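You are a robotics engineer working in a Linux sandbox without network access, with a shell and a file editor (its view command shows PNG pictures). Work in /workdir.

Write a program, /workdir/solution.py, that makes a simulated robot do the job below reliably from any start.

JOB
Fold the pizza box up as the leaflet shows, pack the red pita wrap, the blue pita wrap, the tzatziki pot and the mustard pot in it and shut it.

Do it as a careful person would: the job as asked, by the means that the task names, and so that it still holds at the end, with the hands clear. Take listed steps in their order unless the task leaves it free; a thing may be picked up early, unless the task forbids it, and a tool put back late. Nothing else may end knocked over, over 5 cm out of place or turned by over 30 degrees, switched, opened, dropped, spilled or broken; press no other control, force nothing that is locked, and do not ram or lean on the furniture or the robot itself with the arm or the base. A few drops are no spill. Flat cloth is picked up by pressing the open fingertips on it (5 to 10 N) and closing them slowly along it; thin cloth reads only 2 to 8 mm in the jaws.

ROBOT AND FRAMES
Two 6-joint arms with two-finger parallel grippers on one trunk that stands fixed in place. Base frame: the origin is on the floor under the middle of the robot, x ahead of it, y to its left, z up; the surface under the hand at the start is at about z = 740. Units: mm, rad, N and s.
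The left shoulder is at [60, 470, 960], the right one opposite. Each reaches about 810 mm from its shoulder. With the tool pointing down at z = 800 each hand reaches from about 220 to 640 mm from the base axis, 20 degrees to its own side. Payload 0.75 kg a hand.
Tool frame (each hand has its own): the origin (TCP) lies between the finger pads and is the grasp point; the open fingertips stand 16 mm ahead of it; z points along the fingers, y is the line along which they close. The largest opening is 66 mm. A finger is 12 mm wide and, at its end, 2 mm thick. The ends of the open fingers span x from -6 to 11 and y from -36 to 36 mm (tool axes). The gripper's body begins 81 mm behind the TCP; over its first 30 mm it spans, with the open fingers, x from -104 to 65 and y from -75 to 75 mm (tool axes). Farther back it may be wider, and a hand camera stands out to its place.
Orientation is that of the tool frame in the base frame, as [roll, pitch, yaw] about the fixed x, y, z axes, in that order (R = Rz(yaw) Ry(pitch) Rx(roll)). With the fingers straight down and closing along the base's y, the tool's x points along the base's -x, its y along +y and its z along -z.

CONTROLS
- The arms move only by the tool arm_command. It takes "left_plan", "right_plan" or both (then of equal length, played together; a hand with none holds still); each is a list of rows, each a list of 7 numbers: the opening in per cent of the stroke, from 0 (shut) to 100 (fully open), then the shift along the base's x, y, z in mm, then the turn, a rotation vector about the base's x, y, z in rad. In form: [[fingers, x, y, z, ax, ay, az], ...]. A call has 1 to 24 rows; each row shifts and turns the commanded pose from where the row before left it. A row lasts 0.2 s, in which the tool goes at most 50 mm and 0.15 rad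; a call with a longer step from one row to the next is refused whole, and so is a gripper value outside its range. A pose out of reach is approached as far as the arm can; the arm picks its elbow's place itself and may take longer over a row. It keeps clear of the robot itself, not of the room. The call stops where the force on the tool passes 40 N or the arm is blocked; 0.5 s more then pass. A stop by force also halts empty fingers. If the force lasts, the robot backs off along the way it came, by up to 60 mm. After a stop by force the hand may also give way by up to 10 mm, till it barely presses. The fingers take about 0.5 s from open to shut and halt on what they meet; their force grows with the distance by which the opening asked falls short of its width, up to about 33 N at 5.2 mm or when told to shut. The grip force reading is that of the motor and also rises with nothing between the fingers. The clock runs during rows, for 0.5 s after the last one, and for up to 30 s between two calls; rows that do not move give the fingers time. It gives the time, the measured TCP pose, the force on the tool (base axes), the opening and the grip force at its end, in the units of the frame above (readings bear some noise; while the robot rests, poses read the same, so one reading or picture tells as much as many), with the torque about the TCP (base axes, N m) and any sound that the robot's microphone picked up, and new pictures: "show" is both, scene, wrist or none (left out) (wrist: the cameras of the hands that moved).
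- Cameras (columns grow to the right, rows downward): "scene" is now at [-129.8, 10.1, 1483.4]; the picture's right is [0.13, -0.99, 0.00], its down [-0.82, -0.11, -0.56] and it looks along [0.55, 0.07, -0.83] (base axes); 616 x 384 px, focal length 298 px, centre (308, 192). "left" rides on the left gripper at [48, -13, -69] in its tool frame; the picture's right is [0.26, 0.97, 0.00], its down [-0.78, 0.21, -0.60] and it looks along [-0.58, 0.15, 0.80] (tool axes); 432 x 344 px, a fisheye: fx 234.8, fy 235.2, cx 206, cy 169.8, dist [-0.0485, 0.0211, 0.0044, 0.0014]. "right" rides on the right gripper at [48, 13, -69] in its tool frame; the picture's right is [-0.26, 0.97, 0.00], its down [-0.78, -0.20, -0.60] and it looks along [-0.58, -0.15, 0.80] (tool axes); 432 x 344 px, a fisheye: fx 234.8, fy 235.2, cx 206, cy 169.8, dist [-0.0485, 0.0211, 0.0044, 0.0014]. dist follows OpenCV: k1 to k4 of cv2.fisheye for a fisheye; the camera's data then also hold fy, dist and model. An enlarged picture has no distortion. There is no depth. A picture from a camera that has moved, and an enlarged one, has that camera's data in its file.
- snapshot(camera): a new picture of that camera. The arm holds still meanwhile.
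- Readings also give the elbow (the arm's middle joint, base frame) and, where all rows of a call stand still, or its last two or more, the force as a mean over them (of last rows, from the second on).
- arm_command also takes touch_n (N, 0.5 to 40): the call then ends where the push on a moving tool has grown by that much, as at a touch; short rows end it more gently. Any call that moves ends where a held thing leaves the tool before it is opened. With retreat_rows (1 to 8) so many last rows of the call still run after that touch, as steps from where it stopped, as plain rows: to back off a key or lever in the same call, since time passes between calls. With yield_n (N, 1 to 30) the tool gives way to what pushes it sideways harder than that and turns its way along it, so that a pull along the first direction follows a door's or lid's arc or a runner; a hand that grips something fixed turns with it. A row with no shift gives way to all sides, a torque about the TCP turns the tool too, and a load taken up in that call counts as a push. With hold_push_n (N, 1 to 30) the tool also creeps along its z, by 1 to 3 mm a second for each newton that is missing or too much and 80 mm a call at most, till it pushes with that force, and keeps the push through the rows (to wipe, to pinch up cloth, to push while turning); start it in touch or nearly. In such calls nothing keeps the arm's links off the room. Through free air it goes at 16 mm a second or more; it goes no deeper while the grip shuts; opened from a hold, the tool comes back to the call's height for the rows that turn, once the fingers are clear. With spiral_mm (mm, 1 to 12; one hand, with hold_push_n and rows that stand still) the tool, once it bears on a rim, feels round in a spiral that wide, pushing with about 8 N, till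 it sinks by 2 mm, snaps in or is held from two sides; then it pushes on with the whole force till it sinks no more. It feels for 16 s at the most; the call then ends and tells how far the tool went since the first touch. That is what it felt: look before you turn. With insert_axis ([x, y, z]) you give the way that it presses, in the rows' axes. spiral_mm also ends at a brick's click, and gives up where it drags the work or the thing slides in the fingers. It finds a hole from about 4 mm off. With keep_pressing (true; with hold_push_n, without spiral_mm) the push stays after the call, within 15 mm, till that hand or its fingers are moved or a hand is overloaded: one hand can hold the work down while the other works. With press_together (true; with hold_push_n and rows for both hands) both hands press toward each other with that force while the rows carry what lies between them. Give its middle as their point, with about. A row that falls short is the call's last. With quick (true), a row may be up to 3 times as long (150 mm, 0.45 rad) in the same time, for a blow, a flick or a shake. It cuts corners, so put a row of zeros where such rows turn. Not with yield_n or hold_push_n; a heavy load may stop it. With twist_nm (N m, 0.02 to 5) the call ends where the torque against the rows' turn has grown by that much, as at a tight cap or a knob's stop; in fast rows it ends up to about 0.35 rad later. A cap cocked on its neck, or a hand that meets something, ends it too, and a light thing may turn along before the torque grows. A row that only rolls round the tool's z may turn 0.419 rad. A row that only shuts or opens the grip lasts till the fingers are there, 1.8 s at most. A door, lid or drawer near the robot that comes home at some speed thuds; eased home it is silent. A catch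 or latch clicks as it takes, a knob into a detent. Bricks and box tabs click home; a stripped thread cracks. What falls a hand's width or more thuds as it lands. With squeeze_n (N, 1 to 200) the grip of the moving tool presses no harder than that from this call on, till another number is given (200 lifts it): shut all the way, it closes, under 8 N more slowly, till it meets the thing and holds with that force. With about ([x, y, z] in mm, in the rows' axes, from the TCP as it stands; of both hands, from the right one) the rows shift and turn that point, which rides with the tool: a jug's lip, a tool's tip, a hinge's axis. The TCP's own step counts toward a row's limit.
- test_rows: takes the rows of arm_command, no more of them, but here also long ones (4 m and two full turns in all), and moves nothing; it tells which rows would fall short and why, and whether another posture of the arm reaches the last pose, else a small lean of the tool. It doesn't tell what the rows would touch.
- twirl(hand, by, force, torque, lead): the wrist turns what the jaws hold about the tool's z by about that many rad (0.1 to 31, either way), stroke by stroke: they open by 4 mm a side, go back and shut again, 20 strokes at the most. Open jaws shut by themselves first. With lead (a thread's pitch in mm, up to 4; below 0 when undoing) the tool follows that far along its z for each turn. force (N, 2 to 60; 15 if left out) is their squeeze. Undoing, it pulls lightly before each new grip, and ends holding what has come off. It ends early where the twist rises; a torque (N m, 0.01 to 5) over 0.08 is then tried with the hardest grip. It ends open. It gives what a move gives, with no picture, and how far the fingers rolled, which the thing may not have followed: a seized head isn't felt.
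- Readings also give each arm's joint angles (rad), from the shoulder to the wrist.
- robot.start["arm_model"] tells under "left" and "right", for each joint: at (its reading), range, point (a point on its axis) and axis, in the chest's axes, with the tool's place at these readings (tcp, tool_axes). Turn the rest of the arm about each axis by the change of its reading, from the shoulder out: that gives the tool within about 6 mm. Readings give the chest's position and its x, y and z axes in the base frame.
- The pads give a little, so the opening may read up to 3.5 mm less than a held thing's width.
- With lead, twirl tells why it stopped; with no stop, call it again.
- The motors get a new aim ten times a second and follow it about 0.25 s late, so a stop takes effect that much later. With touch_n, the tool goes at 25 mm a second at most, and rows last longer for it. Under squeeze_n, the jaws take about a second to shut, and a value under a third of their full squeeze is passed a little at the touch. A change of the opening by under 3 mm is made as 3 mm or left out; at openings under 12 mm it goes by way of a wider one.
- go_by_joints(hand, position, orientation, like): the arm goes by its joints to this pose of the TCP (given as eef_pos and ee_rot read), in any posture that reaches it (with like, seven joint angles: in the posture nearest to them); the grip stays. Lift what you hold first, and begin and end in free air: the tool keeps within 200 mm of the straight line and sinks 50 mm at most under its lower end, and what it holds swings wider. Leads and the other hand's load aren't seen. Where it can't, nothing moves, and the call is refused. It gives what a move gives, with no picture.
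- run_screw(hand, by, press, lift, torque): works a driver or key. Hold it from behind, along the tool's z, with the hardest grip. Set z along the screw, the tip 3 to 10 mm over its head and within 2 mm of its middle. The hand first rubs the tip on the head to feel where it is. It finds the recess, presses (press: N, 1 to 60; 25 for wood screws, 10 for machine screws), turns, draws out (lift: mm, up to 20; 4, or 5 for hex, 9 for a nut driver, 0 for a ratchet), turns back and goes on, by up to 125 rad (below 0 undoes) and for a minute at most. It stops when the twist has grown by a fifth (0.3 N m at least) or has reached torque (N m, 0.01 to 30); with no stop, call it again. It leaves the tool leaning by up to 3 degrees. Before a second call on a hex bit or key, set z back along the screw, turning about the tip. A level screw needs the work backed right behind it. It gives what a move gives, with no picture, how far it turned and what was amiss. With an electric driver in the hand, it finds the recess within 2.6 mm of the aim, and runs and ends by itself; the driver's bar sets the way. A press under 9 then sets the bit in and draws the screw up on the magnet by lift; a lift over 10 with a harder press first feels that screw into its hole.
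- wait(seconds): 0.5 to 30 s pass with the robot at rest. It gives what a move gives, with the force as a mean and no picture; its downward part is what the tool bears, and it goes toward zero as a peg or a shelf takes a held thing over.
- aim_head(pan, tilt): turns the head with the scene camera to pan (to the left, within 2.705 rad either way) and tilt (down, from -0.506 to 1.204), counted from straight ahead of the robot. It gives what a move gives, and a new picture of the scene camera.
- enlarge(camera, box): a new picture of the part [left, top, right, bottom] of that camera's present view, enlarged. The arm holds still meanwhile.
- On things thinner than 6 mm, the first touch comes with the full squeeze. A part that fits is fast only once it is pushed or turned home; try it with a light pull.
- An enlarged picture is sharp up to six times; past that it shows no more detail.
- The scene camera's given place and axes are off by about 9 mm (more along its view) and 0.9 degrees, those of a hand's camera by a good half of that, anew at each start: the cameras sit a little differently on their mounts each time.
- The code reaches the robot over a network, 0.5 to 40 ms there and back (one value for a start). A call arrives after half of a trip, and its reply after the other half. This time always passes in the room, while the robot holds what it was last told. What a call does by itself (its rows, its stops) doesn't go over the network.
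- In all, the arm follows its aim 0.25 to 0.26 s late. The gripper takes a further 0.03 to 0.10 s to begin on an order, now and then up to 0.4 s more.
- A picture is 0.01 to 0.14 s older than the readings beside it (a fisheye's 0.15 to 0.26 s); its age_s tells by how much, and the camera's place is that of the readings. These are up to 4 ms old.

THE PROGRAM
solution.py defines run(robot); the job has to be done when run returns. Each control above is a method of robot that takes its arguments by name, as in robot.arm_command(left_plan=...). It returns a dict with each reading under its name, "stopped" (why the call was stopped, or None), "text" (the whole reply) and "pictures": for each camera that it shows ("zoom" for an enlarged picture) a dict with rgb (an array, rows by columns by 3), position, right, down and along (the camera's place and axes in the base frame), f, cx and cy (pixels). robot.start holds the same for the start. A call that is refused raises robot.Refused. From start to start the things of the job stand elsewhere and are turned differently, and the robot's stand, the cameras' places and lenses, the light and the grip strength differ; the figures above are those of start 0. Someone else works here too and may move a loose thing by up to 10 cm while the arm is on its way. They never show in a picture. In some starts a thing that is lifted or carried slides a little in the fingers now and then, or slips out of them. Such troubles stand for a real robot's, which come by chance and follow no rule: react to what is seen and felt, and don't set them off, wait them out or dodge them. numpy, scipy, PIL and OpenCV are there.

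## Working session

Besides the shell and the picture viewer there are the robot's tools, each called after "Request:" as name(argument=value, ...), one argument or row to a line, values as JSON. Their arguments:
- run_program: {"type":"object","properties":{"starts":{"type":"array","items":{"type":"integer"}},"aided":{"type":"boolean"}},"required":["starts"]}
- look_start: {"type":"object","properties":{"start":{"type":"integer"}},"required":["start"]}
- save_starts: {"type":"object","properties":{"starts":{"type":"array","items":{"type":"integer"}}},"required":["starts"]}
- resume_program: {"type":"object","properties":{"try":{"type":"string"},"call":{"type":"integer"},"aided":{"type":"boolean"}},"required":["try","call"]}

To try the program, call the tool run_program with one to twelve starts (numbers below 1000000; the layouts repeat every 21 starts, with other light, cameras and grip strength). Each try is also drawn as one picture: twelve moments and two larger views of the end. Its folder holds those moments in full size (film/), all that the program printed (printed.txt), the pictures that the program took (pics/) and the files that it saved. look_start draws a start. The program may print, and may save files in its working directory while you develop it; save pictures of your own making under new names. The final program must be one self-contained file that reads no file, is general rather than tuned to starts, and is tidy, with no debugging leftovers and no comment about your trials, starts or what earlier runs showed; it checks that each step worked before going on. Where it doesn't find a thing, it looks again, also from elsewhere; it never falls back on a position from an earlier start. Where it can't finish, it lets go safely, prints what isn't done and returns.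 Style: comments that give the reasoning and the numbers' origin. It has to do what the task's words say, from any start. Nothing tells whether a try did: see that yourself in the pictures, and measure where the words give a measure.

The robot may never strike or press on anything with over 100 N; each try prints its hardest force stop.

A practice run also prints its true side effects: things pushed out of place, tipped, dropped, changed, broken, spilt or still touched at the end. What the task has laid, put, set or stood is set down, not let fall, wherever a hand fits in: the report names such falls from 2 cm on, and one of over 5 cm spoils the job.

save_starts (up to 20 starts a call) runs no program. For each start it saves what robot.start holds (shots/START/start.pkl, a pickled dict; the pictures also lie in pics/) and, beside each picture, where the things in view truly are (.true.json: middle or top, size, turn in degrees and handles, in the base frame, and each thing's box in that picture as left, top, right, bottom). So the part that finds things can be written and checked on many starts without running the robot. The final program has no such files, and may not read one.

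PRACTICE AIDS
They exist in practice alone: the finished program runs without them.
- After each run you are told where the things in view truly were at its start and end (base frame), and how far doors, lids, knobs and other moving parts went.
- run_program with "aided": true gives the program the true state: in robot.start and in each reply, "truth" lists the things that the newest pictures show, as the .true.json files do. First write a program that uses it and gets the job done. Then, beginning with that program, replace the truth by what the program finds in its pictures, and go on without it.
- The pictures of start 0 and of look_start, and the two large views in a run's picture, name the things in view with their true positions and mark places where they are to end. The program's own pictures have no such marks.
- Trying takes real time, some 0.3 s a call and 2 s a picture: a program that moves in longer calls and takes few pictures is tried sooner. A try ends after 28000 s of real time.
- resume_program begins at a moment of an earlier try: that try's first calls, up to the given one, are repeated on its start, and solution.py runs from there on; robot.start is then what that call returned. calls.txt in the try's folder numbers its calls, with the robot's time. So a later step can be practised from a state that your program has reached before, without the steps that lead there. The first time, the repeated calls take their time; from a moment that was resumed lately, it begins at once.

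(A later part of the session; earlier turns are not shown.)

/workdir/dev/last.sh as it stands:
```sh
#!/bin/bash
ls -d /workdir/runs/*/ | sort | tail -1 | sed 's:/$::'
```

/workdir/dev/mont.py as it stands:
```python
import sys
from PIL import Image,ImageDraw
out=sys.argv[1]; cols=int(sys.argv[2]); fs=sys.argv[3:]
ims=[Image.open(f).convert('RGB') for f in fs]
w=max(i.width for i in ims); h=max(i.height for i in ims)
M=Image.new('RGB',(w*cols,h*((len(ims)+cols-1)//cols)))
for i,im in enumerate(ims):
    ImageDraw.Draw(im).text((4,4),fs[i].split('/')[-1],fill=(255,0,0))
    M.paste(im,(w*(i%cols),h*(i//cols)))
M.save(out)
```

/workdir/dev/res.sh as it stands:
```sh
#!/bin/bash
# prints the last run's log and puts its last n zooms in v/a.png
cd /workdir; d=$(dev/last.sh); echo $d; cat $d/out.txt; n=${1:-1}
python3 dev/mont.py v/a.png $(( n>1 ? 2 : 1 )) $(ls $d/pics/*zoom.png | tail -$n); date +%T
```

```bash
cd /workdir && dev/res.sh 2 | sed 's/[LR][BF]ear=[0-9]* //g; s/[LR]side=90 //g' | cut -c1-230
```

```text
/workdir/runs/058_start4
let #4 tip=[  9.4  16.9 229.1] F=[ 0.3 -0.7 -2.9] gap=0.0 | Bwall=35 Fwall=89 Iwall=91 lid=-1 RLwing=92 Wtop=88 | box ([437.0, 140.0, 741.0], 167.0, 0)
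round #8 tip=[  5.7  -1.4 184. ] F=[ 2.8 -3.3  0. ] gap=49.9 | Bwall=35 Fwall=89 Iwall=91 LLwing=84 lid=-1 Wtop=88 | box ([437.0, 140.0, 741.0], 167.0, 0)
grip #9 tip=[  6.    0.1 183.4] F=[-0.2 -1.1 -0.2] gap=0.0 | Bwall=35 Fwall=89 Iwall=91 LLwing=84 lid=-1 Wtop=88 | box ([437.0, 140.0, 741.0], 167.0, 0)
down #10 tip=[  6.2 102.   24.2] F=[ 0.7 -0.2  1.8] gap=0.0 | Bwall=35 Fwall=89 Iwall=91 lid=-1 Lflap=102 Wtop=88 | box ([437.0, 140.0, 741.0], 167.0, 0)
moved #11 tip=[  5.1 104.6  22.8] F=[-2.9  4.3  2.3] gap=0.0 | Bwall=34 Fwall=89 Iwall=91 Lflap=102 RLwing=92 Wtop=88 | box ([402.0, 31.0, 742.0], -175.0, 0)
 | Fwall=89 Iwall=91 LLwing=84 lid=-1 Lflap=102 RLwing=92 Wtop=88 | box ([404.0, 14.0, 741.0], -174.0, 0)
{'name': 'red pita wrap', 'centre': [511.0, 491.0, 757.0], 'size': [44.0, 136.0, 34.0], 'yaw': 43.0, 'tilt': 0, 'foot_top_z': [740.0, 774.0], 't': 876.1}
tilt 0 0.2893201213043744
grip 39.0 2.4 [-1.5  0.6 -2.5]
up 39.0 [-2.4 -0.1 -3.8] [-0.2  0.5 -4.8]
down 39.0 [-1.3  0.3 -1.3] [ 1.1 -1.1  0.4]
[398.0, 66.0, 760.0] [398.4  65.7 764.2] 96.0
{'name': 'blue pita wrap', 'centre': [507.0, -371.0, 757.0], 'size': [44.0, 136.0, 34.0], 'yaw': -161.0, 'tilt': 0, 'foot_top_z': [740.0, 774.0], 't': 907.0}
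tilt 0 0.13007608809499288
   travel [-1.1  0.2 -5.7] [-3.3  0.9 -1.9]
grip 39.2 2.6 [ 1.8  0.3 -0.8]
up 39.2 [ 1.   0.2 -1.1] [-0.6 -0.3 -4.9]
01:54:32
```

```bash
cd /workdir; ls; ls dev; wc -l dev/*.py; cat dev/core.py
```

```text
__pycache__
dev
pics
runs
shots
solution.py
start0
v
an1.py
box.py
cal.pkl
cal1.py
carve.py
coll.py
core.py
e1.py
e10.py
e2.py
e3.py
e4.py
e5.py
e6.py
e7.py
e8.py
e9.py
err.py
f1.py
fit0.py
fr.py
fr2.py
fr3.py
id1.py
id2.py
id3.py
j.py
last.sh
lay.pkl
lay.py
lf.py
mk.sh
mock.py
mont.py
montage.py
old_pry.py
rect.py
res.sh
stiff.py
t1.py
tp.py
vox.npz
   12 dev/an1.py
   36 dev/box.py
   30 dev/cal1.py
   25 dev/carve.py
   36 dev/coll.py
  161 dev/core.py
   25 dev/e1.py
   34 dev/e10.py
   21 dev/e2.py
   31 dev/e3.py
   22 dev/e4.py
   18 dev/e5.py
   36 dev/e6.py
   53 dev/e7.py
   34 dev/e8.py
   34 dev/e9.py
   23 dev/err.py
  233 dev/f1.py
   83 dev/fit0.py
   19 dev/fr.py
   24 dev/fr2.py
   11 dev/fr3.py
   10 dev/id1.py
   35 dev/id2.py
   28 dev/id3.py
    5 dev/j.py
   26 dev/lay.py
   13 dev/lf.py
   26 dev/mock.py
   10 dev/mont.py
   12 dev/montage.py
   25 dev/old_pry.py
   19 dev/rect.py
   18 dev/stiff.py
   11 dev/t1.py
   11 dev/tp.py
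 1250 total
import numpy as np, cv2, pickle, json
from scipy.spatial.transform import Rotation as Rot, Slerp
np.set_printoptions(precision=1, suppress=True, linewidth=200)
A=lambda *a: np.array(a[0] if len(a)==1 else a,float)
rad=np.radians; deg=np.degrees
def unit(v): v=np.asarray(v,float); return v/np.linalg.norm(v)
def Rx(a): c,s=np.cos(a),np.sin(a); return np.array([[1,0,0],[0,c,-s],[0,s,c]])
def Ry(a): c,s=np.cos(a),np.sin(a); return np.array([[c,0,s],[0,1,0],[-s,0,c]])
def Rz(a): c,s=np.cos(a),np.sin(a); return np.array([[c,-s,0],[s,c,0],[0,0,1]])
def rexp(v): return cv2.Rodrigues(np.asarray(v,float))[0]
def rlog(R): return Rot.from_matrix(R).as_rotvec()
def frame(z,x=None,y=None):
    z=unit(z)
    if x is not None:
        x=unit(A(x)-z*(z@A(x))); y=np.cross(z,x)
    else:
        y=unit(A(y)-z*(z@A(y))); x=np.cross(y,z)
    return np.stack([x,y,z],1)
SIDE={'left':1,'right':-1}
UP,OFF,FORE,HAND=300.,59.55,300.,199.7
LINK2TOOL=np.array([[0,0,1],[0,1,0],[-1,0,0.]])
QLO=A(-3.054,-1.815,0.035,-3.054,-1.832,-3.054); QHI=A(3.054,1.221,3.106,3.054,2.199,3.054)
def fk(h,q,full=False):
    s=-SIDE[h]; p0=A(60,470*SIDE[h],960)
    R1=Rz(s*q[0]); R2=R1@Ry(q[1]); p1=p0+R2@A(OFF,0,UP)
    R3=R1@Ry(q[1]+q[2]-np.pi/2); p2=p1+R3[:,0]*FORE
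    R4=R3@Rx(s*q[3]); R5=R4@Ry(q[4]); R6=R5@Rx(s*q[5]); p=p2+R6[:,0]*HAND
    R=R6@LINK2TOOL
    if not full: return p,R
    ax=[A(0,0,s),R1[:,1],R1[:,1],s*R3[:,0],R4[:,1],s*R5[:,0]]; pt=[p0,p0,p1,p2,p2,p2]
    J=np.array([np.r_[np.cross(a,p-o),a] for a,o in zip(ax,pt)]).T
    return p,R,J,(p0,p1,p2)
def ik(h,p,R):
    s=-SIDE[h]; w=p-R[:,2]*HAND-A(60,470*SIDE[h],960)
    yaw=np.arctan2(w[1],w[0]); r=np.hypot(w[0],w[1]); L=np.hypot(UP,OFF); d=np.hypot(r,w[2])
    if d>L+FORE-0.5: return None
    up=np.arctan2(w[2],r)+np.arccos((L*L+d*d-FORE**2)/(2*L*d))
    q2=np.pi/2-up-np.arctan2(OFF,UP)
    pitch=np.arctan2(L*np.sin(up)-w[2],r-L*np.cos(up))
    M=(Rz(yaw)@Ry(pitch)).T@R@LINK2TOOL.T
    b=np.arccos(np.clip(M[0,0],-1,1)); a=np.arctan2(M[1,0],-M[2,0]); c=np.arctan2(M[0,1],M[0,2])
    return A(s*yaw,q2,pitch+np.pi/2-q2,s*a,b,s*c)
def cam_axes(c): return np.stack([c['right'],c['down'],c['along']],1)
def project(c,P,R=None,t=None):
    R=cam_axes(c) if R is None else R; t=c['position'] if t is None else t
    d=(np.asarray(P,float)-t)@R
    if c.get('model')=='fisheye':
        r=np.hypot(d[...,0],d[...,1])+1e-9; th=np.arctan2(r,d[...,2]); k=c['dist']; t2=th*th
        m=th*(1+t2*(k[0]+t2*(k[1]+t2*(k[2]+t2*k[3]))))/r
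        return np.stack([c['cx']+c['f']*m*d[...,0],c['cy']+c['fy']*m*d[...,1]],-1)
    return np.stack([c['cx']+c['f']*d[...,0]/d[...,2],c['cy']+c['f']*d[...,1]/d[...,2]],-1)
def rays(c,uv):
    uv=np.asarray(uv,float); x=(uv[...,0]-c['cx'])/c['f']; y=(uv[...,1]-c['cy'])/c.get('fy',c['f'])
    if c.get('model')=='fisheye':
        r=np.hypot(x,y)+1e-9; th=r.copy(); k=c['dist']
        for _ in range(8):
            t2=th*th; th=r/(1+t2*(k[0]+t2*(k[1]+t2*(k[2]+t2*k[3]))))
        return np.stack([np.sin(th)*x/r,np.sin(th)*y/r,np.cos(th)],-1)
    d=np.stack([x,y,np.ones_like(x)],-1); return d/np.linalg.norm(d,axis=-1,keepdims=True)
KJ=A(190,230,200,75,200,20)
SAG=rad(A(0,3.1,.8,1.9,4.5,0))
class Stopped(Exception): pass
class Rig:
    def __init__(s,robot,off=None):
        s.robot=robot; s.r=robot.start; s.log=[]; s.truth={}
        s.off=off or {h:np.zeros(6) for h in SIDE}
        s.play={}; s.des={}; s.ff={}; s.C={}
        s.cg={h:min(100,s.r[h+'_finger_gap']/0.66) for h in SIDE}
        s.scene=s.r.get('pictures',{}).get('scene'); s.note(s.r)
        for h in SIDE: s.reset(h); s.C[h]=s.cmd(h,ik(h,*s.des[h]),np.zeros(3))
    def note(s,r):
        for x in r.get('truth') or []: s.truth[x['name'].replace('pizza box ','')]=dict(x,t=s.r['time_s'])
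    def raw(s,h): return A(s.r[h+'_eef_pos']),Rot.from_euler('xyz',s.r[h+'_ee_rot']).as_matrix()
    def pose(s,h): return fk(h,ik(h,*s.raw(h))+s.off[h])
    def reset(s,h): s.des[h]=s.pose(h); s.C[h]=s.raw(h); s.play[h]=np.zeros(6); s.ff[h]=np.zeros(3)
    def trim(s,*hs):
        for h in hs:
            (p,R),(pd,Rd),(pc,Rc)=s.pose(h),s.des[h],s.C[h]; s.C[h]=(pc+p-pd,R@Rd.T@Rc)
    def force(s,h): return A(s.r[h+'_wrist_force'])
    def call(s,name,**kw):
        r=getattr(s.robot,name)(**kw)
        if 'left_eef_pos' in r: s.r=r
        if 'scene' in r.get('pictures',{}): s.scene=r['pictures']['scene']
        s.note(r)
        for l in r.get('text','').split('\n'):
            if any(w in l.lower() for w in ('sound','click','heard','thud')): print('   SOUND',l[:150])
        s.log.append(dict(name=name,kw=kw,r=r,des=dict(s.des),last={k:v for k,v in s.r.items() if k!='pictures'}))
        return r
    def cmd(s,h,q,F,dq=None):
        p,R,J,_=fk(h,q,True); v=q+J[:3].T@F/1000/KJ
        if dq is not None: s.play[h]=np.clip(dq/rad(.04) if F.any() else s.play[h]+dq/rad(.1),-1,1)
        lever=-(J[2]-110*np.cross(J[3:].T,R[:,2])[:,2])/1000
        return fk(h,v-s.off[h]-SAG*lever+rad(A(.15,.42+1.475*lever[1],.35,.2,.28,.1))*s.play[h])
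    def rows(s,paths,step,turn):
        rows={h:[] for h in paths}
        for i in range(max(len(p) for p in paths.values())):
            seg={}
            for h,pa in paths.items():
                p,R,g,F=(*pa[min(i,len(pa)-1)],None)[:4]; p0,R0=s.des[h]; F0=s.ff[h]
                p=p0 if p is None else A(p); R=R0 if R is None else R; s.cg[h]=s.cg[h] if g is None else g
                F=F0 if F is None else A(0,0,-F) if np.isscalar(F) else A(F)
                seg[h]=(p0,R0,p-p0,rlog(R@R0.T),F0,F-F0); s.des[h]=(p,R); s.ff[h]=F
            n=max(1,*[int(np.ceil(max(np.linalg.norm(d)/step,np.linalg.norm(w)/turn,np.linalg.norm(f)/6)-1e-6)) for _,_,d,w,_,f in seg.values()])
            for h,(p0,R0,d,w,F0,f) in seg.items():
                q=ik(h,p0,R0); c=s.C[h]
                for k in range(1,n+1):
                    q1=ik(h,p0+d*k/n,rexp(w*k/n)@R0)
                    if q1 is None or (q1<QLO).any() or (q1>QHI).any() or np.abs(q1-q).max()>1.2: raise ValueError(f'{h} unreachable {p0+d*k/n} {None if q1 is None else deg(q1)}')
                    c1=s.cmd(h,q1,F0+f*k/n,q1-q); q=q1
                    rows[h].append([float(s.cg[h]),*map(float,c1[0]-c[0]),*map(float,rlog(c1[1]@c[1].T))]); c=c1
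                s.C[h]=c
        return rows
    def move(s,step=25,turn=0.1,**kw):
        paths={h:kw.pop(h) for h in SIDE if h in kw}; kw.pop('free',0)
        paths={h:(list(p) if isinstance(p,list) else [p]) for h,p in paths.items()}
        rows=s.rows(paths,step,turn)
        parts=np.max([np.ceil(np.maximum(np.linalg.norm(A(r)[:,1:4],axis=1)/49,np.linalg.norm(A(r)[:,4:],axis=1)/.148)+1e-9) for r in rows.values()],0).astype(int)
        rows={h:[[x[0],*(v/int(k) for v in x[1:])] for x,k in zip(r,parts) for _ in range(k)] for h,r in rows.items()}
        N=len(next(iter(rows.values()))); show=kw.pop('show',None)
        for a in range(0,N,24):
            k={h+'_plan':rows[h][a:a+24] for h in rows}
            if show and a+24>=N: k['show']=show
            r=s.call('arm_command',**k,**kw)
            if 'out of reach' in r['text'] and not r['stopped']: r['stopped']=[l for l in r['text'].split('\n') if 'out of reach' in l][0].replace('out of reach, approached as far as the arm can','')
            if r['stopped']:
                print('STOP',r['stopped'][:120])
                for h in (SIDE if 'force on the tool' in r['stopped'] else paths): s.reset(h)
                raise Stopped(r['stopped'])
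        return r
    def zoom(s,P,w):
        if s.scene is None: s.call('snapshot',camera='scene')
        c=s.scene; u,v=project(c,A(P)); hh=w*384/616
        u=np.clip(u,w,616-w); v=np.clip(v,hh,384-hh)
        return s.call('enlarge',camera='scene',box=[int(u-w),int(v-hh),int(u+w),int(v+hh)])['pictures']['zoom']
    def aim(s,pan,tilt): return s.call('aim_head',pan=pan,tilt=tilt)['pictures']['scene']
    def say(s,tag,*hs,B=None,pt=(0,0,16)):
        for h in hs:
            p,R=s.pose(h); t=p+R@A(pt); d=s.des[h][0]+s.des[h][1]@A(pt)-t; F=s.force(h)
            if B: t=B[1].T@(t-B[0]); d=B[1].T@d; F=B[1].T@F
            print(f"{tag} {h[0]} #{len(s.log)} tip={t} lag={d} r={deg(np.linalg.norm(rlog(s.des[h][1]@R.T))):.1f} F={F} gap={s.r[h+'_finger_gap']}")
    def angles(s,tag=''):
        t=s.r['time_s']; sh=lambda n:''.join(w[0] for w in n.split()[:-1]).upper()+n.split()[-1]
        b=s.truth.get('pizza box')
        print(tag,'|',' '.join(f"{sh(n)}={x['now']:.0f}" for n,x in sorted(s.truth.items()) if 'now' in x and x['t']>=t-.5 and abs(x['now'])>.5),'| box',b and (b['centre'],b['yaw'],b['tilt']))
    def save(s): pickle.dump(s.log,open('log.pkl','wb'))
OFF4={'left':rad(A(0.05,-0.2,0.56,-0.54,0.01,1.47)),'right':rad(A(0.05,0.14,-0.35,-0.14,-1.25,0.32))}
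def true_box(t):
    d={x['name']:x for x in t}; b=d['pizza box']; c=A(b['centre']); c[2]=740
    yaw=rad(b['yaw']-180)
    if 'pizza box lid' in d and abs(d['pizza box lid']['centre'][2]-741)<2:
        Y=c[:2]-A(d['pizza box lid']['centre'])[:2]; yaw=np.arctan2(-Y[0],Y[1])
    return c,Rz(yaw)
import builtins
_out=[]
def print(*a,**k):
    s=' '.join(str(x) for x in a)
    try:
        import __main__
        if getattr(__main__,'__file__','').startswith('/workdir/dev') or __name__=='core': return builtins.print(s)
    except Exception: pass
    with open('out.txt','a') as f: f.write(s+'\n')
```

```bash
cd /workdir; cat dev/box.py; cat dev/f1.py; cat dev/j.py; cat dev/mk.sh dev/res.sh
```

```text
UPV=A(0,0,1); EX=A(1,0,0); EY=A(0,1,0); TIP=A(2,0,16); CARD=3.2
def _both(half): return half+[(-x,y) for x,y in half[::-1]]
PANELS={'base':(None,(0,0),(0,1),_both([(100,105),(100,-105)])),
 'front wall':('base',(0,106.5),(0,1),_both([(103,157.3),(103,108)])),
 'wall top':('front wall',(0,155.7),(0,1),_both([(99.6,162.4),(99.8,157.3)])),
 'inner wall':('wall top',(0,162.4),(0,1),_both([(40,211),(41,214),(73,214),(74,211),(96.5,211),(99.6,162.4)])),
 'back wall':('base',(0,-106.5),(0,-1),_both([(103,-108),(103,-157.3)])),
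 'lid':('back wall',(0,-155.6),(0,-1),_both([(98.3,-157.3),(98.3,-360.3)])),
 'lid flap':('lid',(0,-358.6),(0,-1),_both([(91.5,-360.3),(80.5,-400.5)]))}
for _n,_s in (('left',1),('right',-1)):
    _m=lambda P:[(_s*x,y) for x,y in P][::_s]
    PANELS[_n+' side']=('base',(_s*101.5,0),(_s,0),_m([(151.2,105),(151.2,-105),(103,-105),(103,105)]))
    PANELS[_n+' front ear']=(_n+' side',(_s*127,103.3),(0,1),_m([(105,164.5),(140.5,164.5),(149.7,144),(149.7,105),(104.7,105)]))
    PANELS[_n+' back ear']=(_n+' side',(_s*127,-103.3),(0,-1),_m([(149.7,-105),(149.7,-141),(140.5,-161),(104.5,-161),(104.7,-105)]))
    PANELS[_n+' lid wing']=('lid',(_s*97,-270),(_s,0),_m([(98.3,-163),(108,-167),(119,-178),(129,-193),(136.7,-208),(136.7,-337.5),(98.3,-352)]))
def place(name,ang):
    parent,H,o,_=PANELS[name]
    if parent is None: return np.eye(3),np.zeros(3)
    R0,t0=place(parent,ang); H=A(*H,CARD/2); R=rexp(np.cross(A(*o,0),UPV)*rad(ang.get(name,0)))
    return R0@R,R0@(H-R@H)+t0
def finger(k=0,gap=0):
    """points on the edges of the shut pair of fingers (k=0) or of one finger, in tool axes"""
    s=np.arange(0,60,1.5); t=2+.39*s
    ys=(-t,t) if k==0 else (k*gap/2+0*t,k*(gap/2+t))
    return np.vstack([np.c_[2+a*(5+.3*s),y,16-s] for a in (-1,0,1) for y in ys])
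def against(name,ang,at,R,k=0,gap=0,off=0,face=-1,sink=0):
    """TCP at which the finger touches the panel's face with its tip over the flat point at; with sink, at is on the free edge and the tip that far below it"""
    Rp,t=place(name,ang); poly=A(PANELS[name][3]); pts=finger(k,gap)@R.T; n=Rp[:,2]*-face
    p=Rp@A(*at,CARD*(face>0))+t-R@A(2,k*gap/2,16)
    if sink:
        sink=min(sink,(p+pts)[:,2].min()-3); p=p+R[:,2]*sink/-R[2,2]; q=Rp@A(*at,0)+t; o=unit(n*A(1,1,0))
        p=p-o*((pts+p-q)[np.abs((pts+p-q)[:,2])<2]@o).max()
    f=(pts+p-t)@Rp; m=((f[:,:2]>poly.min(0)-.1)&(f[:,:2]<poly.max(0)+.1)).all(1)
    if m.any():
        d=(f[m,2].max() if face<0 else CARD-f[m,2].min()); p=p-n*(max(d,0) if sink else d)
    return p-n*off,n
def tool(lean,tilt,x=None,y=None):
    """fingers pointing down and, by tilt degrees, towards lean"""
    return frame(unit(A(*lean,0))*np.sin(rad(tilt))-UPV*np.cos(rad(tilt)),x=None if x is None else A(*x,0),y=None if y is None else A(*y,0))
def halfw(R,o,s): return abs(R[:,0]@o)*(5+.30*s)+abs(R[:,1]@o)*(2+.39*s)
def low(R): return 5*abs(R[2,0])+2*abs(R[2,1])
VERB=1
class Job:
    def __init__(s,g): s.g=g; s.c=None
    def look(s):
        s.g.zoom(A(420,60,740),125); t=s.g.log[-1]['r']['truth']; d={x['name']:x for x in t}
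        s.c,s.Rb=true_box(t)
        for x in t:
            if 'axis' in x and x['name'].split('box ')[1] in ('front wall','back wall','lid'):
                a=A(x['axis']); a*=np.sign(a@s.Rb[:,0]); y=np.arctan2(a[1],a[0])
                if 'pizza box lid' not in d or abs(d['pizza box lid']['centre'][2]-741)>=2: s.Rb=Rz((y+rad(d['pizza box']['yaw']-180+360*(d['pizza box']['yaw']<0)))/2)
                break
        if VERB>1: s.g.angles('look')
    def W(s,p,R,grip=0,F=0,pt=TIP):
        R=s.Rb@R; return (s.c+s.Rb@A(p)-R@pt,R,grip,F if np.isscalar(F) else s.Rb@F)
    def tip(s,h,pt=TIP):
        p,R=s.g.pose(h); return s.Rb.T@(p+R@pt-s.c)
    def rep(s,tag,h):
        g=s.g; g.angles(f"{tag} #{len(g.log)} tip={s.tip(h)} F={s.Rb.T@g.force(h)} gap={g.r[h+'_finger_gap']}")
    def travel(s,zs=870,**to):
        g=s.g; P={}
        for h,(p,R,grip,*_) in to.items():
            p0,R0=g.des[h]; a=A(*p0[:2],max(p0[2],zs)); b=A(*p[:2],max(p[2]+30,zs))
            qa,qb=ik(h,a,R0),ik(h,b,R); n=int(max(np.abs(qa-qb).max()/.12,np.linalg.norm(a-b)/35))+1
            P[h]=[(a,R0,None,0)]+[(*fk(h,qa+(qb-qa)*k/n),grip,0) for k in range(1,n+1)]+[(p+UPV*d,R,grip,0) for d in (26,20,15)]
        g.move(step=42,turn=.14,**P); e=[g.pose(h)[0]-g.des[h][0] for h in to]; g.trim(*to)
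        g.move(step=4,**{h:to[h][:3] for h in to}); e2=[g.pose(h)[0]-g.des[h][0] for h in to]; g.trim(*to)
        if VERB and np.abs(e2).max()>2: print('   travel',*e,*e2)
    def hold(s,h,at,o=0*EX,F=25,Fr=6,flip=None):
        if flip is None: flip=h=='right' and at[1]>-50
        R=tool((.3,-.95*SIDE[h]),32,x=(.3,-.95*SIDE[h])) if flip else tool((.3,-.95*SIDE[h]),35,x=(-.3,.95*SIDE[h]))
        s.travel(**{h:s.W((*at,12),R)}); z=3.2+low(R)
        s.g.move(step=6,**{h:[s.W((*at,z),R),s.W((*at,z),R,0,-UPV*F),s.W((*at,z),R,0,o*Fr-UPV*F)]})
    def drag(s,to,yaw=0,F=7):
        g=s.g; at={'left':A(0,30,3.2),'right':A(30,-250,3.2)}
        R={h:tool((.6,-.8*SIDE[h]),20,x=(-.6,.8*SIDE[h])) for h in SIDE}
        c0=s.c; y0=np.arctan2(s.Rb[1,0],s.Rb[0,0]); c1=A(*to,740)
        P=lambda h,k,dz,F:(c0+(c1-c0)*k+Rz(y0+(yaw-y0)*k)@at[h]+UPV*(dz+low(R[h]))-R[h]@TIP,R[h],0,F)
        s.travel(**{h:P(h,0,10,0) for h in SIDE})
        g.move(step=4,**{h:[P(h,0,-2,0),P(h,0,-2,F),P(h,0,-2,F)] for h in SIDE})
        g.move(step=6,**{h:[P(h,k,-2,F) for k in np.linspace(0,1,6)[1:]]+[P(h,1,-2,F)] for h in SIDE})
        for h in SIDE: print('drag',g.pose(h)[0]-g.des[h][0],g.force(h))
        g.move(step=12,**{h:[P(h,1,0,0),P(h,1,30,0)] for h in SIDE})
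    def lift(s,h,dz=30):
        g=s.g; p,R=g.des[h]; g.move(free=False,step=12,**{h:[(p,R,None,0),(p+UPV*dz,R,None,0)]})
    def wait(s,t): s.g.call('wait',seconds=t)
    def pry(s,h,H,o,L,flip,name,Fr=6,N=23,d=10,hold=3):
        for k in range(3):
            if s.pry1(h,H,o,L,flip,name,Fr,N,d,hold): return
            s.park(h); s.look()
        raise Stopped('pry')
    def pry1(s,h,H,o,L,flip,name,Fr,N,d,hold):
        """H on the hinge line at table height; flip=+1: tool y points outward"""
        g=s.g; G=L+d; gap=lambda:g.r[h+'_finger_gap']; z0=2.4; log=name+':'
        def P(phi,gp=G,z=0,F=0,grip=None,Fr=0,out=0):
            phi=rad(phi); e=o*np.cos(phi)+UPV*np.sin(phi); R=frame(o*np.sin(phi)-UPV*np.cos(phi),y=flip*e)
            return s.W(H+o*(out-d)+UPV*(z+z0),R,gp/.66 if grip is None else grip,-UPV*F-o*Fr,pt=A(2,-flip*gp/2,16))
        tip=lambda k:s.tip(h,A(2,k*flip*gap()/2,16))-H
        th=lambda:g.truth[name]['now'] if g.truth[name]['t']>=g.r['time_s']-.5 else -99
        s.travel(**{h:P(-6,z=9,out=7)})
        g.move(step=3,**{h:[P(-6,z=3.4,out=7),P(-6,z=3.4,F=14,out=7)]}); zo=tip(1)[2]
        g.move(step=3,turn=.03,**{h:[P(f,F=14,out=7) for f in (-2.5,0,0)]}); zi=tip(-1)[2]; z0=zi
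        f0=deg(np.arcsin((zo-zi)/G))-.1; log+=f' zo={zo:.1f} zi={zi:.1f} out={tip(1)@o-L:.1f}'
        g.move(step=2,turn=.03,**{h:[P(f0-2,z=2,F=4,out=7),P(f0-2,z=2,F=4,out=-2,Fr=2)]})
        for i in range(3):
            e=tip(1)@o-L; log+=f' {e:.1f}/{tip(1)[2]-zo:.1f}'
            if e<-.5: break
            g.move(step=2,**{h:[P(f0-2,z=2,F=4,out=-2,Fr=4+2*i)]})
        shut=(G-22)/.66; slid=tip(1)@o-L
        for level,(S,a,n) in enumerate(((11,22,9),(8,38,16))):
            Q=lambda f,gp=G,F=N,grip=shut,Fr=Fr:P(f,gp,0,F,grip,Fr,slid)
            if level: f0+=1; g.move(turn=.06,**{h:[Q(f0,wide,12,None,0),Q(f0,wide,N,None,0)]})
            else: g.move(turn=.02,**{h:[P(f0-2,z=2,F=12,out=slid,Fr=3),Q(f0,G,N,None)]})
            g.move(step=2,squeeze_n=S,**{h:[Q(f0)]*4})
            for i in range(5):
                g0=gap(); s.wait(.5)
                if g0-gap()<.3: break
            log+=f' | seat d={-tip(-1)@o:.0f} g={gap()}'
            for i in range(4):
                eo,ei=tip(1)[2]-zo,tip(-1)[2]-zi; log+=f' {eo:.1f}/{ei:.1f}'
                if level or (eo<.15 and ei<.25): break
                f0-=np.clip(deg((eo-ei)/G)*1.3,-.7,.7); g.move(**{h:[Q(f0)]*2})
            g.move(turn=.07,show='wrist',**{h:[Q(f,G-level*f/6) for f in np.linspace(f0,a,n+1)[1:]]}); log+=f' [{a}: {th():.0f} g={gap()} d={-tip(-1)@o:.0f} F={np.linalg.norm(g.force(h)):.0f}]'
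            ok=gap()>G-(10,16)[level]
            if ok: s.wait(hold)
            wide=min(66,G+6)
            g.move(show='wrist',**{h:[Q(a,gp,12,None,0) for gp in [*np.arange(gap()+4,wide-2,5),wide]]}); log+=f' rest {th():.0f}'
            if not ok: break
        g.move(show='wrist',squeeze_n=200,**{h:[P(a,66,0,0),P(a,66,10,0),P(a*.6,66,50,0)]}); print(log,th(),g.truth['pizza box']['centre'])
        return ok
    def on(s,name,ang,at,R,F=0,k=0,gap=0,E=0,**kw):
        p,n=against(name,ang,at,R,k,gap,**kw); e=place(name,ang)[0]@A(*PANELS[name][2],0); return s.W(p,R,gap/.66,n*F-e*E,pt=np.zeros(3))
    def stroke(s,h,name,at,R,a,b,F,ang=lambda t,back:{},hold=7,back=None,sink=0,k=0,Fmax=0,tol=1.5):
        g=s.g; gap=60*abs(k); P=lambda th,F=0,E=0,b=0:s.on(name,{**ang(th,b),name:th},at,R,F,k,gap,E=E,sink=sink)
        p,n=against(name,{**ang(a,0),name:a},at,R,k,gap,sink=sink); p0=s.W(p-unit(n*A(1,1,0))*10,R,gap/.66,pt=np.zeros(3))
        s.travel(**{h:p0})
        g.move(step=6,show='wrist',**{h:[P(t,np.interp(t,(a,a+20,130,b),(1.5,3.5,5,F)),np.interp(t,(50,70),(5,0)) if sink else 0) for t in [*range(a,b,6),b]]}); s.rep('fold',h)
        for i in range(8):
            e=g.des[h][0]-g.pose(h)[0]; n=unit(g.ff[h]); lag=e@n; f=np.linalg.norm(g.ff[h])
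            if lag<tol or f>=(Fmax or F+6): break
            g.move(show='wrist',**{h:[(None,None,None,g.ff[h]+n*np.clip(lag*1.2,2,6))]*2}); s.rep(f' more {lag:.1f} {f:.0f}',h)
        s.wait(hold)
        g.move(step=8,show='wrist',**{h:[P(t,b=1) for t in range(b,back or int(b*.45),-12)]}); s.rep('back',h)
        s.lift(h,60)
    def sides(s,pry=1):
        for n,sg,Y,d in (('right side',-1,0,10),('left side',1,45,8))*pry:
            s.pry('left',A(sg*101.5,Y,0),sg*EX,49.7,1,n,d=d); s.park('left'); s.look()
        s.hold('right',(0,-90),F=24,Fr=0); s.look()
        for n,sg,tilt in (('right side',-1,0),('left side',1,15)):
            s.stroke('left',n,(sg*151.2,50),tool((0,-1),tilt,y=(-1,0)),22,163,14,sink=15,k=-sg,Fmax=30,tol=.7,back=80); s.look()
    def ear(s,h,sg,e,lean,tilt,flip,b,gap=56):
        g=s.g; n=('right','left')[sg>0]; name=n+(' back ear',' front ear')[e>0]; side=n+' side'
        def P(a,w,F=0):
            ang={side:w,name:a}; Rp,t=place(side,ang); poly=A(PANELS[side][3])
            for psi in rad(np.arange(60,-70,-1.)):
                d=A(sg*np.sin(psi),e*np.cos(psi)); R=tool(lean,tilt,y=flip*d)
                p,nn=against(name,ang,(sg*127,e*144),R,flip,gap); f=(p+finger(-flip,gap)@R.T-t)@Rp
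                m=sg*f[:,0]<151.2
                if f[m,2].min()<CARD: break
            return s.W(p,R,gap/.66,nn*F,pt=np.zeros(3))
        s.travel(**{h:P(-62,104)})
        g.move(step=6,show='wrist',**{h:[P(a,np.interp(a,(-62,-20),(104,84)),1.5) for a in range(-54,31,12)]}); s.rep('ear',h)
        g.move(step=6,show='wrist',**{h:[P(a,84,1.5) for a in [*range(40,b,10),b]]}); s.rep('ear',h)
        s.wait(7)
        g.move(step=8,show='wrist',**{h:[P(a,np.interp(a,(60,110),(96,86))) for a in range(b,60,-12)]}); s.rep('back',h)
        s.lift(h,60)
    def ears(s):
        for sg in (-1,1): s.ear('left',sg,1,(1,0),8,1,138); s.look()
        s.lift('right'); s.hold("right",(0,-290),F=24,Fr=0); s.look()
        s.ear('left',-1,-1,(1,0),8,-1,152); s.look(); s.ear('left',1,-1,(.9,-.4),30,-1,152)
        s.lift('right'); s.park(); s.look()
    def nudge(s,h='left'):
        g=s.g
        for n,sg,tilt in (('right side',-1,0),('left side',1,15)):
            R=tool((0,-1),tilt,y=(-1,0)); P=lambda th,F=0:s.on(n,{n:th},(sg*151.2,60),R,F,-sg,60,sink=15)
            s.travel(**{h:P(68)}); g.move(step=4,show='wrist',**{h:[P(80),P(95,3),P(95,3),P(95,3)]}); s.rep('nudge',h)
            g.move(step=4,show='wrist',**{h:[P(80)]}); s.rep('back',h); s.lift(h,60)
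    def front(s):
        g=s.g; h='left'
        s.pry(h,A(0,162.4,0),EY,48.6,1,'inner wall',d=13); s.park(h); s.look(); s.hold('right',(0,-30),F=24,Fr=0); s.look(); s.nudge(); s.look()
        def G(f,t,gap,lower=0):
            Rp,p=place('inner wall',{'front wall':f,'wall top':t*.4,'inner wall':t*.6}); R=frame(-Rp[:,1],y=-Rp[:,2])
            return s.W(Rp@A(0,196,CARD/2)+p,R,gap/.66,pt=A(2,lower*(gap/2-CARD/2),16))
        R=frame((0,-1,-1),y=(0,1,-1)); L=lambda Y,z:s.W((0,Y,z),R,26/.66,pt=A(2,13,16))
        s.travel(**{h:L(222,4)}); g.move(step=4,show='wrist',**{h:[L(199,3.5)]}); s.rep('under',h)
        g.move(step=4,show='wrist',**{h:[L(199,10),L(196,18),G(0,45,26,1)]}); s.rep('up',h)
        g.move(step=4,show='wrist',**{h:[G(0,45,gp,1) for gp in (20,14,8)]+[G(0,45,0)]*3}); s.rep('grip',h)
        g.move(step=6,turn=.06,show='wrist',**{h:[G(f,np.interp(f,(0,60,94),(45,20,10)),0) for f in range(4,95,6)]}); s.rep('raised',h)
        s.wait(7)
        g.move(step=6,turn=.06,show='wrist',**{h:[G(f,10,0) for f in range(88,55,-6)]+[G(58,10,20)]*3}); s.rep('back',h)
        p,R=g.des[h]; g.move(step=10,show='wrist',**{h:(p-R[:,2]*40,R,None)}); s.rep('off',h); s.lift(h,40)
    def roll(s):
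        g=s.g; h='left'; s.look()
        def P(f,t,gap=None,F=0,off=0,tilt=0):
            ang={'front wall':f,'wall top':t/2,'inner wall':t/2}; R=tool((0,-1),tilt,y=(0,1))
            if gap is None: gap=110-(against('inner wall',ang,(0,198),R,-1,0)[0]+R@TIP)[1]
            return s.on('inner wall',ang,(0,198),R,F,-1,gap,off=off)
        s.travel(**{h:P(53,10,50,0,12,20)})
        g.move(step=5,show='wrist',**{h:[P(53+37*k,10+25*k,50,3*k,0,20) for k in np.linspace(0,1,9)]}); s.rep('wall',h)
        g.move(step=5,show='wrist',**{h:[P(90,t,50,6,0,np.interp(t,(35,90),(20,0))) for t in range(42,106,7)]}); s.rep('flat',h)
        g.move(step=5,show='wrist',**{h:[P(90,t,None,(6,3)[t>130]) for t in (112,120,128,136,143,150)]}); s.rep('down',h)
        s.pinch()
    def pinch(s):
        g=s.g; h='left'; R=tool((0,-1),0,y=(0,1)); Q=lambda gap,z=6.5,grip=None:s.W((0,109-gap/2,z),R,gap/.66 if grip is None else grip)
        g.move(step=4,show='wrist',**{h:[Q(34,18),Q(39,11),Q(39)]}); s.rep('low',h)
        s.lift('right')
        r=g.move(show='wrist',**{h:[Q(39,grip=0)]*8}); s.rep('pinch',h); print([l for l in r['text'].split('\n') if 'sound' in l or 'click' in l])
        s.wait(2); g.move(show='wrist',**{h:[Q(39,grip=40)]*3}); s.rep('open',h); s.lift(h,70); s.look()
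        R=tool((0,-1),0,x=(0,-1)); s.travel(**{h:s.W((0,102.5,62),R)})
        for F in (0,18,26):
            g.move(step=3,show='wrist',**{h:[s.W((0,102.5,53),R,0,F)]*2}); s.rep(f'press {F}',h)
        s.lift(h,40); s.park(); s.look()
    def tipup(s):
        g=s.g; h='left'; s.hold('right',(0,-146),F=24,Fr=0,flip=1); s.look(); H=A(0,-106.5,1.6); R=tool((0,-1),45,y=(0,1))
        P=lambda f,F=0,off=0:s.W(H+Rx(rad(f))@(A(0,108.1+1.5+off,34)-H),R,0,-Rx(rad(f))@EY*F)
        s.travel(**{h:P(0,0,10)}); g.move(step=4,show='wrist',**{h:[P(0),P(0,8),P(0,8)]}); s.rep('touch',h)
        for a in (0,30,60): g.move(step=10,show='wrist',**{h:[P(f,8) for f in range(a+5,a+31,5)]}); s.rep('tip',h)
        g.move(show='wrist',**{h:[P(90,24)]}); s.rep('press',h); s.lift('right',20); s.away()
    def away(s):
        g=s.g; p,R=g.des['right']; g.move(step=15,right=(p-R[:,2]*70,R,None)); s.park('right')
    def look2(s):
        s.g.zoom(A(420,60,740),125); d={x['name'][10:]:x for x in s.g.log[-1]['r']['truth']}
        if 'lid' in d:
            a=A(d['lid']['axis']); a*=np.sign(a@s.Rb[:,0]); s.Rb=Rz(np.arctan2(a[1],a[0])); s.c=A(*d['lid']['centre'][:2],740)+s.Rb@A(0,257.5,0)
    def wings(s):
        g=s.g; s.look=s.look2; s.look()
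        for n,H,o,L in (('right lid wing',A(-97,-290,0),-EX,39.7),('left lid wing',A(97,-290,0),EX,39.7),('lid flap',A(0,-358.6,0),-EY,41.9)):
            s.pry('right',H,o,L,-1,n,d=12); s.park('right'); s.look()
        for n,sg in (('right lid wing',-1),('left lid wing',1)):
            s.stroke('right',n,(sg*136.7,-240),tool((0,1),25,y=(1,0)),30,158,7,sink=10,k=sg,Fmax=14,tol=1,back=80); s.look()
        s.stroke('right','lid flap',(0,-400.5),tool((0,1),0,y=(0,1)),30,170,8,sink=10,k=-1,Fmax=14,tol=1,back=80); s.park('right'); s.look()
        del s.look
    def lower(s,to):
        g=s.g; h='left'; H=A(0,-106.5,1.6); R=tool((0,-1),45,y=(0,1))
        P=lambda f,F=0,off=0:s.W(H+Rx(rad(f))@(A(0,108.1+1.5+off,34)-H),R,0,-Rx(rad(f))@EY*F)
        g.move(step=8,show='wrist',**{h:[P(90,6)]+[P(f,4) for f in range(85,54,-5)]+[P(55,0,5),P(55,0,40)]}); s.rep('let',h); s.look2()
        def G(f,gap,back=0):
            R=Rx(rad(f))@tool((1,0),28,y=(0,1)); return s.W(H+Rx(rad(f))@(A(0,103.2,38)-H)-R[:,2]*back,R,gap/.66,pt=np.zeros(3))
        s.travel(zs=1010,**{h:G(54,50,50)}); g.move(step=8,show='wrist',**{h:[G(54,50)]}); s.rep('round',h)
        g.move(squeeze_n=15,show='wrist',**{h:[G(54,0)]*6}); s.rep('grip',h)
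        g.move(step=12,show='wrist',**{h:[G(f,0) for f in (*range(48,0,-6),0)]}); s.rep('down',h)
        s.c=A(*to,740); s.Rb=np.eye(3); g.move(step=12,show='wrist',**{h:[G(0,0)]}); s.rep('moved',h)
        g.move(step=12,**{h:[G(0,30)]*4+[G(0,30,60)]}); s.park(h); s.look()
    def slack(s,h,p,R):
        q=ik(h,p,R)
        if q is None: return -9
        return min((585-np.linalg.norm(p-R[:,2]*HAND-A(60,470*SIDE[h],960)))/150,(q-QLO).min(),(QHI-q).min(),abs(q[4])-.2)
    def pack(s,h,name,at,across,S):
        g=s.g; g.aim(.55*SIDE[h],.95); t=g.truth[name]; print(t); c=A(*t['centre'][:2],761); wrap='wrap' in name; best=(-99,)
        to=s.c+s.Rb@A(*at,21+3.2); a1=np.arctan2(*(s.Rb@across)[1::-1])
        for a0 in rad(t['yaw']+A(0,180)) if wrap else rad(np.arange(0,360,15)):
            for tilt in range(-40,41,5):
                for a in (a1,a1+np.pi):
                    R0,R1=(Rz(x)@tool((0,1),tilt,y=(1,0)) for x in (a0,a))
                    m=min(s.slack(h,p+UPV*z,R) for p,R in ((c,R0),(to,R1)) for z in (0,120))
                    k=min(m,.12)*500-abs(tilt)+min(m,.5)*10
                    if k>best[0]: best=(k,R0,R1,tilt,m)
        _,R0,R1,tilt,m=best; print('tilt',tilt,m)
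        s.travel(zs=900,**{h:(c+UPV*45,R0,100)}); g.move(step=8,show='wrist',**{h:(c,R0,100)})
        g.move(squeeze_n=S,**{h:[(c,R0,0)]*9}); print('grip',g.r[h+'_finger_gap'],g.r[h+'_grip_force'],g.pose(h)[0]-c)
        g.move(step=10,show='wrist',**{h:(c+UPV*40,R0,0)}); print('up',g.r[h+'_finger_gap'],g.pose(h)[0]-g.des[h][0],g.force(h))
        s.travel(zs=(900,1010)[h=='right'],**{h:(to+UPV*50,R1,0)}); g.move(step=6,show='wrist',**{h:(to,R1,0)}); w=g.r[h+'_finger_gap']; print('down',w,g.pose(h)[0]-to,g.force(h))
        g.move(step=10,**{h:[(to,R1,min(100,(w+9)/.66))]*3+[(to+UPV*70,R1,None)]}); s.park(h,zs=(900,1010)[h=='right']); s.look(); print(g.truth[name]['centre'],to,g.truth[name]['yaw'])
    def park(s,*hs,zs=870):
        s.travel(zs,**{h:(A(330,470*SIDE[h],950),tool((1,0),0,x=(-1,0)),0) for h in hs or SIDE})
def run(robot):
    g=Rig(robot,OFF4); j=Job(g)
    try: job(g,j)
    finally: g.save()
def job(g,j):
    s=j; h='left'; g.ff[h]=A(0,0,-24); g.C[h]=g.cmd(h,ik(h,*g.des[h]),g.ff[h]); g.cg[h]=0; s.Rb=np.eye(3); s.look2()
    s.lower((390,50)); g.zoom(j.c+A(0,-50,60),90); g.angles()
    s.pack('left','red pita wrap',(0,52),EY,4); s.pack('right','blue pita wrap',(0,-58),EY,4)
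    s.pack('left','tzatziki pot',(45,-3),EX,6); s.pack('right','mustard pot',(-45,-3),EX,6); g.aim(.2,.95); g.zoom(j.c+A(0,-50,60),90); g.angles()
#!/bin/bash
cd /workdir; cat "${@/#/dev/}" > solution.py; python3 -m py_compile solution.py
#!/bin/bash
# prints the last run's log and puts its last n zooms in v/a.png
cd /workdir; d=$(dev/last.sh); echo $d; cat $d/out.txt; n=${1:-1}
python3 dev/mont.py v/a.png $(( n>1 ? 2 : 1 )) $(ls $d/pics/*zoom.png | tail -$n); date +%T
```

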